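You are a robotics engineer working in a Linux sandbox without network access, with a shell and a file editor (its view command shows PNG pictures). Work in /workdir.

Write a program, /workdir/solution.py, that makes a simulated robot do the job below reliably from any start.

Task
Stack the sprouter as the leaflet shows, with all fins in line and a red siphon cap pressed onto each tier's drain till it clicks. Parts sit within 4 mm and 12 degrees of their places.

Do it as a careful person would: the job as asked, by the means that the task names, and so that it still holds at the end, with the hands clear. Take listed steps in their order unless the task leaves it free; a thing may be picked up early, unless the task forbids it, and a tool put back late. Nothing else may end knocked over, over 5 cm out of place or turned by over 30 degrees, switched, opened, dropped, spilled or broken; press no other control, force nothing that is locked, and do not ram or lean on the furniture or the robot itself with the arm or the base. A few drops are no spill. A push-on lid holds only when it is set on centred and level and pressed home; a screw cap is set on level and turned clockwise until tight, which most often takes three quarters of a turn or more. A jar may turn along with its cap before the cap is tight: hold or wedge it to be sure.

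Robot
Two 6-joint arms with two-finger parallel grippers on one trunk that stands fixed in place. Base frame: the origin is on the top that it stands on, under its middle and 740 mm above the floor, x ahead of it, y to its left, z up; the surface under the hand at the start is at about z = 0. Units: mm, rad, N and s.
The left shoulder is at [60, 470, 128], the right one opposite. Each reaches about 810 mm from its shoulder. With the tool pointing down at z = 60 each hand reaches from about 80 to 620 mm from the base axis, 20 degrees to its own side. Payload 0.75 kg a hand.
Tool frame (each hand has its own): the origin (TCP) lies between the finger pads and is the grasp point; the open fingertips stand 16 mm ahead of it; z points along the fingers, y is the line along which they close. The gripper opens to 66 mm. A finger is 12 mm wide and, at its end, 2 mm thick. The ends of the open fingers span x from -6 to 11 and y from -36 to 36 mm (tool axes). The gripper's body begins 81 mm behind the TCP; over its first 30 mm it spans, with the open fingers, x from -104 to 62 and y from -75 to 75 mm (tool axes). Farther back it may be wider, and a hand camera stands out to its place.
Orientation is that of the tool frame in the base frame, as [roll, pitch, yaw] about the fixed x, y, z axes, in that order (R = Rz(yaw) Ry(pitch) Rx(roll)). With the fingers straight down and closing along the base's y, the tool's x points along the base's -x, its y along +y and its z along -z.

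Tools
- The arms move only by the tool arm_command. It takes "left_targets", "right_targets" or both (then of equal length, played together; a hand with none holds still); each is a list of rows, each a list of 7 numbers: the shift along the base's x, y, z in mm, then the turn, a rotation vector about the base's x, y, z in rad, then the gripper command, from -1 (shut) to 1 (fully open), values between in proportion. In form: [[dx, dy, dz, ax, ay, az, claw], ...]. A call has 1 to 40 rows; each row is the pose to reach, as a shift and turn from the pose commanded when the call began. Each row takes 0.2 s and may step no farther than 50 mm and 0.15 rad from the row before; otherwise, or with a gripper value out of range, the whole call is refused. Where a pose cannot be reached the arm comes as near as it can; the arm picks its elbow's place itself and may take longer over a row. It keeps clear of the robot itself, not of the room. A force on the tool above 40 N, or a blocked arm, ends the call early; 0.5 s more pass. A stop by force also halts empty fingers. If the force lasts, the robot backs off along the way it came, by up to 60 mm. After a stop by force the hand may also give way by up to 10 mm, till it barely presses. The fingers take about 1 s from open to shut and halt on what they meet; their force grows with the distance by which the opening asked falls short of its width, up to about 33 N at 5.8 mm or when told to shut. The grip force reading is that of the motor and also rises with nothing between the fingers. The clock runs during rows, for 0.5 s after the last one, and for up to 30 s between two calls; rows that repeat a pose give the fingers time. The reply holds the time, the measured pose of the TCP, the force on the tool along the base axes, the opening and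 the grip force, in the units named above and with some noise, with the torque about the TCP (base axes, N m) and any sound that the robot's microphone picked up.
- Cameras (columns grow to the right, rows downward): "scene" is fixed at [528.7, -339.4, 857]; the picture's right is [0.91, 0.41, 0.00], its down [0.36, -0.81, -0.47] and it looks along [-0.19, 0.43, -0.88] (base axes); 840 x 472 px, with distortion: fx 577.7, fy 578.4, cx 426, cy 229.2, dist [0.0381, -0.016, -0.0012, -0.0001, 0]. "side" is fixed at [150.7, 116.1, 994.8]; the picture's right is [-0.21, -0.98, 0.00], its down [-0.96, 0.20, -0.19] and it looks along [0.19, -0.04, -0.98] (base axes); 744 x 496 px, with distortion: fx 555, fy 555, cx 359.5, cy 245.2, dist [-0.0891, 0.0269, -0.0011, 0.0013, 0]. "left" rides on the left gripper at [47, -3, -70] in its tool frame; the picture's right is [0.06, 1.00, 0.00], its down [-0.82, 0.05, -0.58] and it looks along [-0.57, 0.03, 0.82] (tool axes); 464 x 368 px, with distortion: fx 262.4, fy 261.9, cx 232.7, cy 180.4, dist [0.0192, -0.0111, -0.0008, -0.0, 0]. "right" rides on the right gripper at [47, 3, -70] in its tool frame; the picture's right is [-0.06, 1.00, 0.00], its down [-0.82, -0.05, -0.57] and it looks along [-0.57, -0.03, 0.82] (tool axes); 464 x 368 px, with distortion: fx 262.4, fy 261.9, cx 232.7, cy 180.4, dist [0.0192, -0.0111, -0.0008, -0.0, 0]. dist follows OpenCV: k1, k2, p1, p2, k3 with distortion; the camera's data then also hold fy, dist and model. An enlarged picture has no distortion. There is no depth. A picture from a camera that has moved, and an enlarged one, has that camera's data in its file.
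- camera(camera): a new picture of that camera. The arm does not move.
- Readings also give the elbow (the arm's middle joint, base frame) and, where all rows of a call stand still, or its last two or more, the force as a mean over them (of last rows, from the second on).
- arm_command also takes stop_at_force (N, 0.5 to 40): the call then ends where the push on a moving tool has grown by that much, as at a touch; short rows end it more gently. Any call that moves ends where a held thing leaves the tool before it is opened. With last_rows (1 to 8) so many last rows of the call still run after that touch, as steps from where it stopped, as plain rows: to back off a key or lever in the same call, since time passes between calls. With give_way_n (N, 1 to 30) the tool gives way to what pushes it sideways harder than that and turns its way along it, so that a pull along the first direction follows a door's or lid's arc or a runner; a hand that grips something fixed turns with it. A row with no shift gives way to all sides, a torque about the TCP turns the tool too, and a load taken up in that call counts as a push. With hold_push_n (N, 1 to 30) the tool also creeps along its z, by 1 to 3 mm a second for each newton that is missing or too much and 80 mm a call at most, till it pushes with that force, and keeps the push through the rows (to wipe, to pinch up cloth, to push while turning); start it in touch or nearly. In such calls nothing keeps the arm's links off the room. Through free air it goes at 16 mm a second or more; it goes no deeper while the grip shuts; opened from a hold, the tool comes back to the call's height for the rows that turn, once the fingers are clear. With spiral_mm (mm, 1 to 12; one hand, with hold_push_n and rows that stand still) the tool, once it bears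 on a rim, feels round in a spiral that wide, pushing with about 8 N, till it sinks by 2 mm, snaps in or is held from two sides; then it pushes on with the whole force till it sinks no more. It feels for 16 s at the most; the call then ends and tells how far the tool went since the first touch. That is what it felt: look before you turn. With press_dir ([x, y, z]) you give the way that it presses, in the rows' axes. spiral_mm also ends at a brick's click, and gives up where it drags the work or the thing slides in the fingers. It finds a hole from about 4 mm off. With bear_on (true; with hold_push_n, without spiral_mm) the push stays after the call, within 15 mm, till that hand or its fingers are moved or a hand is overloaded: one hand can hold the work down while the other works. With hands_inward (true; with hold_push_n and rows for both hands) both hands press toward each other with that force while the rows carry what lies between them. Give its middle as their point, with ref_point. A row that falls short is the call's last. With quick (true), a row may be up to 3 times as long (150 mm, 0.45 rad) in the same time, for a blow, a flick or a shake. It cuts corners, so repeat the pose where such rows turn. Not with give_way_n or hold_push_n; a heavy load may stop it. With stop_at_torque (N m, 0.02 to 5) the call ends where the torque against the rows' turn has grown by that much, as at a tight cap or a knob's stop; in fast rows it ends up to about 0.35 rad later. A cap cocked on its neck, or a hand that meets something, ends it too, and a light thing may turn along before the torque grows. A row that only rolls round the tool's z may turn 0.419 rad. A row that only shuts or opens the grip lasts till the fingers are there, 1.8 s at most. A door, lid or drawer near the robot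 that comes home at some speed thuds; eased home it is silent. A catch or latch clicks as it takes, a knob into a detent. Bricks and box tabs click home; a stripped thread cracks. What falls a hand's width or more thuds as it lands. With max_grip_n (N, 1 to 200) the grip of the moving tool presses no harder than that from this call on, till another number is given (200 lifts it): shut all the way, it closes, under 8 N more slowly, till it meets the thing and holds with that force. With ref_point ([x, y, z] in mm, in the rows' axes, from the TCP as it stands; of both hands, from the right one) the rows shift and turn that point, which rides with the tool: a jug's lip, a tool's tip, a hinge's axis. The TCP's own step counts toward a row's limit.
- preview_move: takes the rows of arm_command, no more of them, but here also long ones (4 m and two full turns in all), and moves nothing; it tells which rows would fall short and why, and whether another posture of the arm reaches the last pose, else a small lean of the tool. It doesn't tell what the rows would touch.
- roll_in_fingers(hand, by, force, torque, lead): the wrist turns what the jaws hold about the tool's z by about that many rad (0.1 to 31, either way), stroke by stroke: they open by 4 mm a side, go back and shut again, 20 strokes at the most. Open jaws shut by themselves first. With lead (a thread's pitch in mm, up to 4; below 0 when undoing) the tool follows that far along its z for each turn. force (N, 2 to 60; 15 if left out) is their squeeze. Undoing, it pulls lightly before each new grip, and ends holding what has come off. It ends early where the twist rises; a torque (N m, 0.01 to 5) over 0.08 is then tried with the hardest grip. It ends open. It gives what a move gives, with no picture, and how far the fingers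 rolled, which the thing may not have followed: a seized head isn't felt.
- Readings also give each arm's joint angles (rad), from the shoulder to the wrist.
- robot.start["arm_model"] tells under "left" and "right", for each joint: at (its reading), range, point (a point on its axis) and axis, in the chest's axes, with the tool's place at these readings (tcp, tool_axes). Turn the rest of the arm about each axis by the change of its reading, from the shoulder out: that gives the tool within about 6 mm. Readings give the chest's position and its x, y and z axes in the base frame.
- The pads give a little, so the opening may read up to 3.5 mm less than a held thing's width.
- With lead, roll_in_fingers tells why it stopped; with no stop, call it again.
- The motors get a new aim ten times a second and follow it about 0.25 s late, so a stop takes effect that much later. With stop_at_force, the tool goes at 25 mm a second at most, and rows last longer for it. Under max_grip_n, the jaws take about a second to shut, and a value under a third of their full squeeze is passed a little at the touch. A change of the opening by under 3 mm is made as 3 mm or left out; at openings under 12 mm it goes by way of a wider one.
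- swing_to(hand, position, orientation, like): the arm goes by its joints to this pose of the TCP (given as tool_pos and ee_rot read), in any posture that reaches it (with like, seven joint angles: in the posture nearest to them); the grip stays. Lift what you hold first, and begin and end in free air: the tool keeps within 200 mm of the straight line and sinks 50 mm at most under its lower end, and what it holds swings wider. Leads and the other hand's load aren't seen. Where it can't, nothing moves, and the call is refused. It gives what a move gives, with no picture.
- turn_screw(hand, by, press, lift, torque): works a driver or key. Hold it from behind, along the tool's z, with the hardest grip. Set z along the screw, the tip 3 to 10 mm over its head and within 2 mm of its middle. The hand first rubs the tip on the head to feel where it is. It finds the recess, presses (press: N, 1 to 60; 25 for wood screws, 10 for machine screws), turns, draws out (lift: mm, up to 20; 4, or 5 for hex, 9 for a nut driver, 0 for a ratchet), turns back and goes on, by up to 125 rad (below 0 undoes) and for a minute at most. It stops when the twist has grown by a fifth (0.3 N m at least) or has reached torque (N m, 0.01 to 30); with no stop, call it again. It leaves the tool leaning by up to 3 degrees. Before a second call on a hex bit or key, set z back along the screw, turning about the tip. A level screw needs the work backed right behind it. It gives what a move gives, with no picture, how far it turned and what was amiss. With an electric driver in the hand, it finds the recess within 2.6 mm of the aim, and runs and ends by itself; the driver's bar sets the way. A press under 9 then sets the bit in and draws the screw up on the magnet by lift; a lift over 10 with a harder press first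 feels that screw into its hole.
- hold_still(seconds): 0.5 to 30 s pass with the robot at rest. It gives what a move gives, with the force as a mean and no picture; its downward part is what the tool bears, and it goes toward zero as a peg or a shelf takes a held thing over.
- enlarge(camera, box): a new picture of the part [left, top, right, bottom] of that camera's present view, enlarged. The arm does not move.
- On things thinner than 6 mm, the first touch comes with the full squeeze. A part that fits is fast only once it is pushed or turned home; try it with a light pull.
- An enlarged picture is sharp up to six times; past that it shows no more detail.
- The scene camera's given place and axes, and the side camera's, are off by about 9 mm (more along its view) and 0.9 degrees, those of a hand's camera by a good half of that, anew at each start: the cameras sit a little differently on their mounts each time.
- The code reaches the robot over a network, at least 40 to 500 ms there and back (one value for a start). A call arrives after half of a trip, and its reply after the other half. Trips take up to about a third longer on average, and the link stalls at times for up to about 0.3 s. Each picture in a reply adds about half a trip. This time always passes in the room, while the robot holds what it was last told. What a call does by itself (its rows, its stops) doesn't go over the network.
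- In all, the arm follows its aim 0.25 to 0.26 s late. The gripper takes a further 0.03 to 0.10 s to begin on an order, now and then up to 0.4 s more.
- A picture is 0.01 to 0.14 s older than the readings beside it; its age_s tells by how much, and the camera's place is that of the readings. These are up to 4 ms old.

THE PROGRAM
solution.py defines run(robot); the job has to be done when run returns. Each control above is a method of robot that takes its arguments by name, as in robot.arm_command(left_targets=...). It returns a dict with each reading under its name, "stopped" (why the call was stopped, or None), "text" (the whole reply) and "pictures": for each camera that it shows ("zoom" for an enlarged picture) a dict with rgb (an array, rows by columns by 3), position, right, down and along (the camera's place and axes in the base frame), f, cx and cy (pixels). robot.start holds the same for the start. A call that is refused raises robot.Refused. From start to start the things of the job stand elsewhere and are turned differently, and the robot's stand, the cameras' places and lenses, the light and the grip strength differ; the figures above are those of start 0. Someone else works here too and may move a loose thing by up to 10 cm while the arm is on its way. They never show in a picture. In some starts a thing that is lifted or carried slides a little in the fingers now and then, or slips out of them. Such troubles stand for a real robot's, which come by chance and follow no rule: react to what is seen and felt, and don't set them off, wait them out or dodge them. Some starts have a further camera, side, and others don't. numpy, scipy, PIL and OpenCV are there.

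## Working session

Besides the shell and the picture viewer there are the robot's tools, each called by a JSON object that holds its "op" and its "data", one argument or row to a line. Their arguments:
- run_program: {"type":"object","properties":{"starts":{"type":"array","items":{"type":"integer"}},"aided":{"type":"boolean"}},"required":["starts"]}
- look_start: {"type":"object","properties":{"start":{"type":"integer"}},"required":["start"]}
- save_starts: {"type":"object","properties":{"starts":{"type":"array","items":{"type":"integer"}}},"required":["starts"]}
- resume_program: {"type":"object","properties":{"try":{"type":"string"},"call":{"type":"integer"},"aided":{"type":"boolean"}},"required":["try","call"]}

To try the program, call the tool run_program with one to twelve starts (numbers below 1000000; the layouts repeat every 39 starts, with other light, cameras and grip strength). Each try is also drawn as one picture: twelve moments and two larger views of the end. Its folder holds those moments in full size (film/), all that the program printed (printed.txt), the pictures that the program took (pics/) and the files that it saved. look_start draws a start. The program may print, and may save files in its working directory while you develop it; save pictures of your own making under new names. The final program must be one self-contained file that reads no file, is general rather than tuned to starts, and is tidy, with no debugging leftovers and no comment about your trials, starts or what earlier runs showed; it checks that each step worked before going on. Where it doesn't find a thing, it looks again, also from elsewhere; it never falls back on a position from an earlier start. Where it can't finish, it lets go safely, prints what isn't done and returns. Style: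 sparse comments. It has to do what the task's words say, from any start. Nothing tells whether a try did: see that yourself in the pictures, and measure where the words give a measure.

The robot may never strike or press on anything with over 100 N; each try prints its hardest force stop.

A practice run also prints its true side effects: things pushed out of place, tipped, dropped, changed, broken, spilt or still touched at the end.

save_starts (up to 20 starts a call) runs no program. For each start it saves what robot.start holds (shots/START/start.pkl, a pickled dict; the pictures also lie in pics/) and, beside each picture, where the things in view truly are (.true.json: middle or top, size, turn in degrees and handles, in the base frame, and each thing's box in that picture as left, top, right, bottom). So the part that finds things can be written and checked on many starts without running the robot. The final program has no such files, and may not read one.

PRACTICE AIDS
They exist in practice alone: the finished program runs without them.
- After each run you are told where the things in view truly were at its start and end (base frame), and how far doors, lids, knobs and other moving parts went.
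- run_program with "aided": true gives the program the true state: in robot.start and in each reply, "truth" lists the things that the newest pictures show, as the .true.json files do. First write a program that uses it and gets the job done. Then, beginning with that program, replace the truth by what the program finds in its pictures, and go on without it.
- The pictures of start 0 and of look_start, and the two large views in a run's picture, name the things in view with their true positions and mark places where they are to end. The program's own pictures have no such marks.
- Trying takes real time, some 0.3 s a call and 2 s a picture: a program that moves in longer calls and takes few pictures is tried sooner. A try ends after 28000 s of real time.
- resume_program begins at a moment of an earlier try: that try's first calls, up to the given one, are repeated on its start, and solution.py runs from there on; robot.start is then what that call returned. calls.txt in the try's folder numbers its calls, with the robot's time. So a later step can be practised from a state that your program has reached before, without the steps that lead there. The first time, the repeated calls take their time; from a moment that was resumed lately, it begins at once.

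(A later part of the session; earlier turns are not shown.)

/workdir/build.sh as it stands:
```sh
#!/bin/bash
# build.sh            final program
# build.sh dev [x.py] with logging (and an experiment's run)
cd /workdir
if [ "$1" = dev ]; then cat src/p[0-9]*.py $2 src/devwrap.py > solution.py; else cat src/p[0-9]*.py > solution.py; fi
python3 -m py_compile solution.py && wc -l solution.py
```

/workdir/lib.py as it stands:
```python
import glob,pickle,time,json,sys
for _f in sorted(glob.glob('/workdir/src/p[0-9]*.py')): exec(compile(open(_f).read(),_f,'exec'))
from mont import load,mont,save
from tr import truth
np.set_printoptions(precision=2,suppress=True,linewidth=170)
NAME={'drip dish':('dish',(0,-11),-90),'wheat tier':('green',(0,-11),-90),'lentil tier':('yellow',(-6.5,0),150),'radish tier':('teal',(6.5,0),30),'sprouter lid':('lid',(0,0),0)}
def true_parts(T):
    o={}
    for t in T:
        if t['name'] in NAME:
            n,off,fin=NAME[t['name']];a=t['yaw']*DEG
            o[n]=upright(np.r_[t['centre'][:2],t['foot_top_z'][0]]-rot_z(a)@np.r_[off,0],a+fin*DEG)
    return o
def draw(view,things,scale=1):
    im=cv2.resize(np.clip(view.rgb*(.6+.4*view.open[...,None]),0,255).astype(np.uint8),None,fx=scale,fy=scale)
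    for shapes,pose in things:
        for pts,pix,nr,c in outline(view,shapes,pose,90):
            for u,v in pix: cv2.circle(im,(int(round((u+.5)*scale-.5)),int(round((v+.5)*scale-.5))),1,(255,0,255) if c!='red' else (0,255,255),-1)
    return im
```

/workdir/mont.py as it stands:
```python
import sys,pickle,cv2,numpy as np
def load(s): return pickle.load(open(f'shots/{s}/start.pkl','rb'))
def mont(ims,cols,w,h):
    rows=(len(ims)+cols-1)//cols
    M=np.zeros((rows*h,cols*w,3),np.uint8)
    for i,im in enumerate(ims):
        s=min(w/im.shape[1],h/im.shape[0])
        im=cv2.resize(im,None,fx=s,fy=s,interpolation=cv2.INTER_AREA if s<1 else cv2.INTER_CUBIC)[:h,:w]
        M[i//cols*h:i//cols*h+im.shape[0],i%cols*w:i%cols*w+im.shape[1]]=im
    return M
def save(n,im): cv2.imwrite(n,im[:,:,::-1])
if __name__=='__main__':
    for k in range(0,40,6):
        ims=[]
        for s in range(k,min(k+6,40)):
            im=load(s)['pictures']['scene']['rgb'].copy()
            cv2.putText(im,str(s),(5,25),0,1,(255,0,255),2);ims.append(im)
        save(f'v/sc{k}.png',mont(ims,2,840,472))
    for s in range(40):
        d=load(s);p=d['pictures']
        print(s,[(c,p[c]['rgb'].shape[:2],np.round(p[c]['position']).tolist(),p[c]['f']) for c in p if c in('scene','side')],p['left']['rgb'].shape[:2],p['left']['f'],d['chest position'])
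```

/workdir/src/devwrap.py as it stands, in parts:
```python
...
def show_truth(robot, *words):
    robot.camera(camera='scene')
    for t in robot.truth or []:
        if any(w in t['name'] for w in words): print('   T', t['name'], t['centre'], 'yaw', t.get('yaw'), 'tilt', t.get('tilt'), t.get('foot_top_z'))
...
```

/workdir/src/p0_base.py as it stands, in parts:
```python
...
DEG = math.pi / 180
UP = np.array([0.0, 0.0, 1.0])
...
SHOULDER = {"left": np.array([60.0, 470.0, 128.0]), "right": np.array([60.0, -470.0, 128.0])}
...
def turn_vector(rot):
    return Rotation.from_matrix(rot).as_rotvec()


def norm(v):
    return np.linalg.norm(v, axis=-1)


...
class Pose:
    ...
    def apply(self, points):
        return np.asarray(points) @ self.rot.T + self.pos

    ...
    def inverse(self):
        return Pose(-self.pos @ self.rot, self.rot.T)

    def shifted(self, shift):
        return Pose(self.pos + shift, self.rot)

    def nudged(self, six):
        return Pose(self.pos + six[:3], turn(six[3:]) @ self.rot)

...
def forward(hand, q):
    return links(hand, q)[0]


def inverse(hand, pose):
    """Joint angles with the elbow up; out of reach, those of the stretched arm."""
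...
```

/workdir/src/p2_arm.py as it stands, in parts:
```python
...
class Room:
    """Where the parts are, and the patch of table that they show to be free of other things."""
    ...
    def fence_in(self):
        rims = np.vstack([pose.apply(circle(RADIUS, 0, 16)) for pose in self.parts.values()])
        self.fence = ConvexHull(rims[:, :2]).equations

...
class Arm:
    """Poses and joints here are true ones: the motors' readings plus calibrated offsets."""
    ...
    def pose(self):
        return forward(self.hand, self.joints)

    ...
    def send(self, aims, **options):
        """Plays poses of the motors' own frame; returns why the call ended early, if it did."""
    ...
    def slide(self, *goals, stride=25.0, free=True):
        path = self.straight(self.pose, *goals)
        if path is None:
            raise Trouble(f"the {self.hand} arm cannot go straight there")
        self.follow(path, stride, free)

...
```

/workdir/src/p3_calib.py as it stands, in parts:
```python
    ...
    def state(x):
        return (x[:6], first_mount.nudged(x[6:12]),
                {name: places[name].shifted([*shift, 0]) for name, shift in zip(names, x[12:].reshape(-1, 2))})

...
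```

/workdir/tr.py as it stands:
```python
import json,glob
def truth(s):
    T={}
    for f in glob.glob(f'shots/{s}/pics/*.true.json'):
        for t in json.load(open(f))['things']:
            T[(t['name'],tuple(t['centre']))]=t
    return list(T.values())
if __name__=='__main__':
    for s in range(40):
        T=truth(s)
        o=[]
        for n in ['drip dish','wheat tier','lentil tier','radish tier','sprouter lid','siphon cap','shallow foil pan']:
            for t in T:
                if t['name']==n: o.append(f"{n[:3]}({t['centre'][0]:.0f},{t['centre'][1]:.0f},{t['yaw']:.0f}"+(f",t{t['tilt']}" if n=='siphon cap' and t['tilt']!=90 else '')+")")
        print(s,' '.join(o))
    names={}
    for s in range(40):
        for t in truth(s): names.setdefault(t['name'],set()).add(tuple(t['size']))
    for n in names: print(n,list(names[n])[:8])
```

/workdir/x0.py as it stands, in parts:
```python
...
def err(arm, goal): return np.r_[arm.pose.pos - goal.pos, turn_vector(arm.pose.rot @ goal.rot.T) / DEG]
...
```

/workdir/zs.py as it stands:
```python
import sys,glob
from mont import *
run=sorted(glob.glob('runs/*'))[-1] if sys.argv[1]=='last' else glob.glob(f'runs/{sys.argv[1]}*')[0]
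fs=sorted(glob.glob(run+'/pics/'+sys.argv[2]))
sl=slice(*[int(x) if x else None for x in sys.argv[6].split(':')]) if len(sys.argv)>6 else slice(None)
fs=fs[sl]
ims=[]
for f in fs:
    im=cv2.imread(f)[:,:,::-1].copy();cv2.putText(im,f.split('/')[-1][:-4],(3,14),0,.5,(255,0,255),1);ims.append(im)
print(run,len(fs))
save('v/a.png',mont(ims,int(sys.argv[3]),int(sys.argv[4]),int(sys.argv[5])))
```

```bash
cd /workdir; head -22 runs/013_start3/printed.txt | cut -c1-200; python3 zs.py 013 '*zoom.png' 4 420 340
```

```text
calib 8 [ 0.5  -0.2   0.02 -1.65  0.06 -1.66] [ 45.94  -5.59 -68.87]
sight yellow [480.67 188.78   0.76 110.62   0.42] 0.93 0.84
cap [491.71 321.77  10.33] axis [-0.99 -0.13 -0.01] heading -172 0.96
   T siphon cap [578.0, -151.0, 9.0] yaw 20.0 tilt 90 [0.0, 18.0]
   T siphon cap [484.0, -135.0, 9.0] yaw 169.0 tilt 90 [0.0, 18.0]
   T siphon cap [492.0, 323.0, 9.0] yaw 116.0 tilt 90 [0.0, 18.0]
1 [-0.55  0.3   2.2   1.64  0.47  0.98] ((np.float64(-14.240926678728897), np.float64(3.7372807725562964)), np.float64(64.50662020779791))
-1 [-0.54  0.3   2.18  1.6   0.46 -2.11] ((np.float64(4.211529585379935), np.float64(3.7372807725563604)), np.float64(64.92223579317405))
at [ 0.38  0.1   0.2  -0.02 -0.21  0.18]
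F [2.5, -1.3, 0.3] gap 16.7 stop None t=87.1 pictures={}
   T siphon cap [578.0, -151.0, 9.0] yaw 20.0 tilt 90 [0.0, 18.0]
   T siphon cap [484.0, -135.0, 9.0] yaw 169.0 tilt 90 [0.0, 18.0]
   T siphon cap [492.0, 322.0, 97.0] yaw 70.0 tilt 90 [87.0, 106.0]
at [0.45 0.19 1.07 0.24 0.06 0.31] [450.  390.   12.5]
   T siphon cap [578.0, -151.0, 9.0] yaw 20.0 tilt 90 [0.0, 18.0]
   T siphon cap [484.0, -135.0, 9.0] yaw 169.0 tilt 90 [0.0, 18.0]
   T siphon cap [451.0, 392.0, 13.0] yaw -119.0 tilt 1 [0.0, 25.0]
cap [452.32 393.32  11.56] axis [-0. -0.  1.] heading -150 0.66
   T siphon cap [578.0, -151.0, 9.0] yaw 20.0 tilt 90 [0.0, 18.0]
   T siphon cap [484.0, -135.0, 9.0] yaw 169.0 tilt 90 [0.0, 18.0]
   T siphon cap [451.0, 393.0, 13.0] yaw -119.0 tilt 0 [0.0, 25.0]
resume at 68
runs/013_start3 8
```

View /workdir/v/a.png

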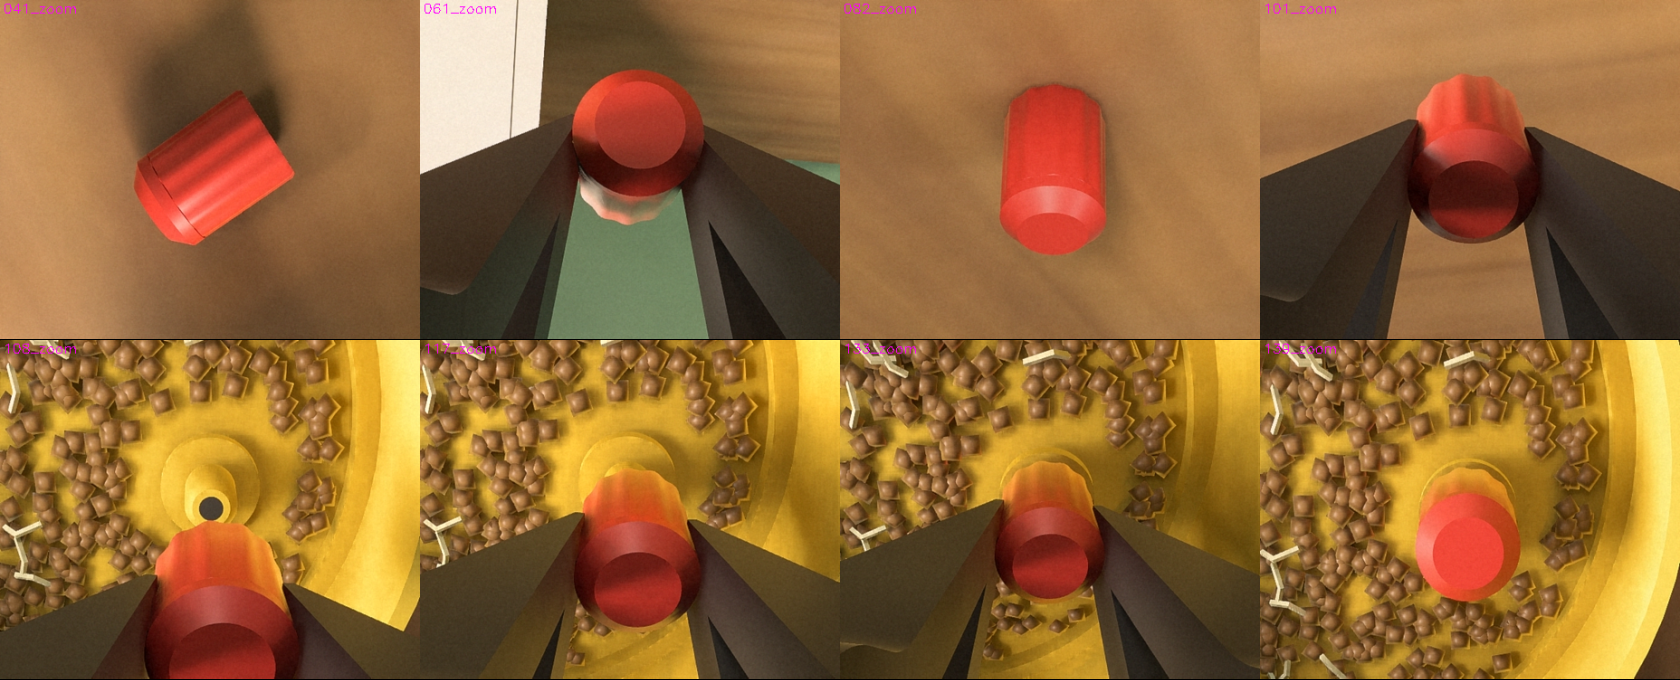

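```bash
cd /workdir; cat > stiff.py <<'E'
from lib import *
h='left'
def rd(r):return Pose(r[h+'_tool_pos'],Rotation.from_euler('xyz',r[h+'_ee_rot']).as_matrix())
def jac(q):
    p=forward(h,q);return np.array([np.r_[(f.pos-p.pos)/1e3,turn_vector(f.rot@p.rot.T)]/1e-4 for f in (forward(h,q+1e-4*e) for e in np.eye(6))]).T
for run in sys.argv[1:]:
  L=pickle.load(open(f'runs/{run}/log.pkl','rb'));aim=rd(L[0][2]);D=[]
  for i,(n,kw,r) in enumerate(L):
    if n=='swing_to':aim=Pose(kw['position'],Rotation.from_euler('xyz',kw['orientation']).as_matrix())
    if n=='arm_command' and h+'_targets' in kw:
        aim=aim.nudged(np.array(kw[h+'_targets'][-1])[:6]);q=inverse(h,rd(r))
        D.append((inverse(h,aim)-q,jac(q).T@np.r_[r[h+'_force'],r[h+'_torque']],q))
  e,t,q=map(np.array,zip(*D));near=norm(np.diff(q,axis=0))<.1
  de,dt=np.diff(e,axis=0)[near],np.diff(t,axis=0)[near]
  print(run,near.sum(),'K',-(de*dt).sum(0)/(de*de).sum(0),'corr',np.array([np.corrcoef(de[:,j],dt[:,j])[0,1] for j in range(6)]))
print(np.c_[e/DEG,t][-17:-3])
E
python3 stiff.py 011_start3 011_start11 013_start3
```

```text
011_start3 13 K [ 17.47 -50.95 406.02  43.04 308.42  14.65] corr [-0.27  0.62 -0.9  -0.86 -0.78 -0.76]
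011_start11 13 K [ 38.94 -60.27 361.67  18.72 300.05  20.91] corr [-0.71  0.65 -0.86 -0.35 -0.73 -0.79]
013_start3 49 K [103.53 154.58 260.53  14.34  48.23   7.34] corr [-0.42 -0.76 -0.89 -0.19 -0.19 -0.52]
[[-0.31 -0.79 -1.45  1.01  0.16 -0.66 -0.14  1.04  0.03 -0.12 -0.46 -0.02]
 [-0.27 -0.87 -1.23  0.75 -0.24 -0.43  0.52  1.87  1.31  0.    0.28 -0.13]
 [-0.24  0.16 -0.45  0.6  -0.14 -0.75 -0.34 -1.23 -1.31  0.04 -0.47  0.13]
 [-0.25  0.38 -0.6   0.61 -0.1  -0.77 -0.38 -1.48 -1.36 -0.   -0.37  0.09]
 [-0.24  0.4  -0.56  0.61 -0.04 -0.76 -0.13 -1.59 -0.98  0.08 -0.02  0.13]
 [-0.27  0.49 -0.6   0.62 -0.03 -0.85 -0.08 -1.21 -0.82  0.09 -0.07  0.13]
 [-0.26  0.53 -0.73  0.62  0.06 -0.84 -0.51 -1.17 -0.9  -0.05 -0.13  0.11]
 [-0.26  0.64 -0.63  0.62 -0.04 -0.74 -0.19 -3.18 -1.92  0.11 -0.01  0.14]
 [-0.25  0.81 -0.51  0.63 -0.33 -0.74  0.1  -3.63 -1.74  0.19  0.38  0.07]
 [-0.26  1.02 -0.5   0.64 -0.32 -0.76 -0.43 -4.86 -3.01 -0.   -0.09  0.08]
 [-0.27  1.13 -0.34  0.64 -0.54 -0.78 -0.14 -6.85 -4.49  0.07 -0.36  0.06]
 [-0.27  1.39 -0.43  0.66 -0.37 -0.72 -0.02 -7.07 -4.75  0.14 -0.45  0.12]
 [-0.27  1.47 -0.16  0.66 -0.65 -0.74  0.58 -7.78 -4.67  0.35 -0.07  0.08]
 [-0.27  1.66 -0.11  0.68 -0.66 -0.81  0.22 -8.54 -4.9   0.18  0.07  0.06]]
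```

```bash
cd /workdir; sed -n '97,112p' runs/013_start3/calls.txt | tr '\n' ';'; cat >> x0.py <<'E'
def resumed(robot, run):
    robot.start = dict(robot.start, pictures={h: robot.camera(camera=h)['pictures'][h] for h in SHOULDER})
    room = Room(); A = Arm(robot, 'left', room)
    A.offsets, a, b, c, d, parts, C = STATE
    A.mount, A.given_mount = Pose(a, b), Pose(c, d); room.parts = {n: Pose(*p) for n, p in parts.items()}; room.fence_in()
    return room, A
E
cat x0.py > x1.py; python3 - >> x1.py <<'E'
import pickle,numpy as np
np.set_printoptions(precision=6)
print('array=np.array\nSTATE =',repr(pickle.load(open('runs/013_start3/state.pkl','rb'))))
E
cp x1.py x0s.py; cat >> x1.py <<'E'
def run(robot):
    room, A = resumed(robot, ''); A.claw = -1; G = A.pose; q = A.joints
    K = np.array([60, 300, 270, 15, 45, 10]) * 1e3
    tip = lambda q: forward('left', q).apply([3.3, 0, 25])[2]
    load = np.array([(tip(q) - tip(q + 1e-4 * e)) / 1e-4 for e in np.eye(6)]) / K
    qa = inverse('left', A.aim)
    for F in range(4, 70, 4):
        A.send([forward('left', qa + F * load)] * 3); print(F, err(A, G), rd(A))
        if 'click' in A.reply['text'] or A.reply['stopped']: print(A.reply['text']); break
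    show_truth(robot, 'cap', 'lentil')
    A.slide(A.pose.shifted(UP), free=False); print(rd(A)); A.slide(A.pose.shifted(3*UP), free=False); print(rd(A)); A.slide(A.pose.shifted(8*UP), free=False); print(rd(A)); show_truth(robot, 'cap', 'lentil')
E
./build.sh dev x1.py
```

```text
97 145.2 s arm_command;98 145.3 s camera;99 145.4 s enlarge;100 146.5 s arm_command;101 147.7 s arm_command;102 148.9 s arm_command;103 150.1 s arm_command;104 151.2 s arm_command;105 152.4 s arm_command;106 153.6 s arm_command;107 154.8 s arm_command;108 156.0 s arm_command;109 157.2 s arm_command;110 158.4 s arm_command;111 159.6 s arm_command;112 159.6 s camera;960 solution.py
```

{"op": "resume_program", "data": {
  "try": "013_start3",
  "call": 104,
  "aided": true
}}

```text
start 3: the program ran to its end; ended at 170 s after 20 calls; force stops 1, the hardest at 40 N; side effects: sprout lentil is still touched; sprout radish cap is still touched; picture: runs/014_start3/film.png
truly, at the start (base frame, mm): drip dish middle [285.0, 129.0, 20.0], turned -91.0 degrees; wheat tier middle [306.0, -78.0, 21.0], turned -69.0 degrees; lentil tier middle [475.0, 194.0, 21.0], turned -40.0 degrees; radish tier middle [261.0, 330.0, 21.0], turned 165.0 degrees; sprouter lid middle [491.0, 20.0, 17.0], turned -90.0 degrees; siphon cap middle [578.0, -151.0, 9.0], turned 20.0 degrees; siphon cap middle [484.0, -135.0, 9.0], turned 169.0 degrees; siphon cap middle [492.0, 323.0, 9.0], turned 116.0 degrees; pineapple cube middle [319.0, -255.0, 25.0], turned -89.0 degrees; carrot stub middle [382.0, -254.0, 19.0], turned -89.0 degrees; cucumber round middle [445.0, -252.0, 24.0], turned -69.0 degrees; pineapple cube middle [318.0, -326.0, 25.0], turned -66.0 degrees; kale floret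 middle [510.0, -252.0, 23.0], turned -85.0 degrees; carrot stub middle [381.0, -325.0, 19.0], turned -111.0 degrees; shallow foil pan middle [382.0, -325.0, 11.0], turned -90.0 degrees; apple wedge middle [253.0, -326.0, 18.0], turned -108.0 degrees
truly, at the end (base frame, mm): drip dish middle [285.0, 129.0, 20.0], turned -91.0 degrees; wheat tier middle [306.0, -78.0, 21.0], turned -69.0 degrees; lentil tier middle [472.0, 196.0, 23.0], turned -40.0 degrees; radish tier middle [261.0, 330.0, 21.0], turned 165.0 degrees; sprouter lid middle [491.0, 20.0, 17.0], turned -90.0 degrees; siphon cap middle [578.0, -151.0, 9.0], turned 20.0 degrees; siphon cap middle [484.0, -135.0, 9.0], turned 169.0 degrees; siphon cap middle [497.0, 215.0, 22.0], turned -138.0 degrees; sprouter leaflet middle [669.0, 100.0, 133.0], turned -90.0 degrees; apple wedge middle [256.0, -397.0, 18.0], turned -109.0 degrees; pineapple cube middle [316.0, -395.0, 25.0], turned -105.0 degrees; apple wedge middle [253.0, -326.0, 18.0], turned -108.0 degrees; carrot stub middle [382.0, -395.0, 19.0], turned -70.0 degrees; pineapple cube middle [318.0, -326.0, 25.0], turned -66.0 degrees; week box middle [324.0, -650.0, 30.0], turned -90.0 degrees; cucumber round middle [445.0, -397.0, 24.0], turned -70.0 degrees
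28.1] gap 16.3 stop None t=162.2 pictures={}
40 [-1.16  0.98 -7.78  0.01  0.53  0.07] F [3.7, -2.2, 27.6] gap 16.3 stop None t=163.4 pictures={}
44 [ -2.14   1.29 -11.18   0.04   0.58   0.03] F [7.6, -5.4, 27.9] gap 16.3 stop None t=164.6 pictures={}
48 [ -2.14   1.29 -11.37  -0.05   0.64   0.03] F [10.1, -6.4, 34.8] gap 16.3 stop None t=165.8 pictures={}
52 [ -2.14   1.29 -11.08   0.04   0.58   0.03] F [-1.7, 0.7, -0.2] gap 16.3 stop stopped in row 3 (left hand): the force on the tool passed its limit at 40 N (the readings are from after the stop); the commanded pose is now the measured one t=167.1 stops so far=1, the hardest at 40 N pictures={}
t: 167.1
left_tool_pos: [502.4, 212.4, 22.5]
left_ee_rot: [3.119, 0.002, 2.566]
left_force: [-1.7, 0.7, -0.2]
left_mean force: [9.22, -5.21, 37.56]
left_torque: [-0.05, -0.03, 0.05]
left_finger_gap: 16.3
left_grip_force: 33.4
left_joint angles: [0.536, 0.66, 0.0, 1.272, -0.024, 1.206, -0.031]
left_elbow: [258.9, 352.0, 329.2]
right_tool_pos: [249.6, -470.3, 261.9]
right_ee_rot: [3.115, -0.009, 3.138]
right_force: [0.0, 0.1, 0.9]
right_mean force: [0.37, 0.41, -0.57]
right_torque: [0.0, -0.01, -0.05]
right_finger_gap: 66.0
right_grip_force: 0.1
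right_joint angles: [-0.03, -0.546, 0.0, 1.962, 0.026, 1.737, -0.021]
right_elbow: [-45.1, -466.9, 414.9]
left joints allow a turn about the tool's z of: [2.967, -2.967]
chest position: [0.1, 0.3, 128.0]
chest axes: [[1.0, 0.0, 0.0], [0.0, 1.0, 0.0], [0.0, 0.0, 1.0]]
stops so far: 1, the hardest at 40 N
stopped in row 3 (left hand): the force on the tool passed its limit at 40 N (the readings are from after the stop); the commanded pose is now the measured one
   T lentil tier [475.0, 194.0, 21.0] yaw -40.0 tilt 0 [0.0, 42.0]
   T siphon cap [578.0, -151.0, 9.0] yaw 20.0 tilt 90 [0.0, 18.0]
   T siphon cap [484.0, -135.0, 9.0] yaw 169.0 tilt 90 [0.0, 18.0]
   T siphon cap [500.0, 214.0, 20.0] yaw -138.0 tilt 1 [7.0, 32.0]
F [-0.5, -0.4, -1.8] gap 16.3 stop None t=168.2 stops so far=1, the hardest at 40 N pictures={}
F [-3.7, 1.8, -4.0] gap 16.3 stop None t=169.2 stops so far=1, the hardest at 40 N pictures={}
F [-0.5, -0.3, -5.4] gap 16.3 stop None t=170.2 stops so far=1, the hardest at 40 N pictures={}
   T lentil tier [472.0, 196.0, 23.0] yaw -40.0 tilt 1 [1.0, 45.0]
   T siphon cap [578.0, -151.0, 9.0] yaw 20.0 tilt 90 [0.0, 18.0]
   T siphon cap [484.0, -135.0, 9.0] yaw 169.0 tilt 90 [0.0, 18.0]
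   T siphon cap [497.0, 215.0, 22.0] yaw -138.0 tilt 1 [9.0, 34.0]
calls 20
```

```bash
cd /workdir; head -12 runs/014_start3/printed.txt | cut -c1-200
```

```text
4 [-0.38  0.18 -0.57 -0.26  0.23  0.05] F [-1.2, 0.7, 6.0] gap 16.3 stop None t=152.7 pictures={}
8 [-0.48  0.18 -0.67 -0.26  0.23  0.05] F [0.7, -0.5, 10.1] gap 16.3 stop None t=153.9 pictures={}
12 [-0.48  0.18 -0.77 -0.26  0.23  0.06] F [2.9, -1.8, 14.0] gap 16.3 stop None t=155.1 pictures={}
16 [-0.37  0.09 -0.87 -0.32  0.13  0.06] F [4.7, -3.6, 17.4] gap 16.3 stop None t=156.2 pictures={}
20 [-0.48  0.19 -0.97 -0.27  0.1   0.06] F [2.0, -0.9, 20.0] gap 16.3 stop None t=157.4 pictures={}
24 [-0.07  0.4  -2.07 -0.33  0.    0.07] F [2.9, -1.8, 20.3] gap 16.3 stop None t=158.6 heard=snap pictures={}
28 [-0.07  0.4  -2.17 -0.33  0.    0.07] F [4.1, -2.1, 25.7] gap 16.3 stop None t=159.8 pictures={}
32 [-0.07  0.4  -2.27 -0.33  0.    0.07] F [0.3, 1.2, 26.6] gap 16.3 stop None t=161.0 pictures={}
36 [-0.16  0.5  -3.67 -0.24  0.15  0.07] F [2.3, -2.1, 28.1] gap 16.3 stop None t=162.2 pictures={}
40 [-1.16  0.98 -7.78  0.01  0.53  0.07] F [3.7, -2.2, 27.6] gap 16.3 stop None t=163.4 pictures={}
44 [ -2.14   1.29 -11.18   0.04   0.58   0.03] F [7.6, -5.4, 27.9] gap 16.3 stop None t=164.6 pictures={}
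48 [ -2.14   1.29 -11.37  -0.05   0.64   0.03] F [10.1, -6.4, 34.8] gap 16.3 stop None t=165.8 pictures={}
```

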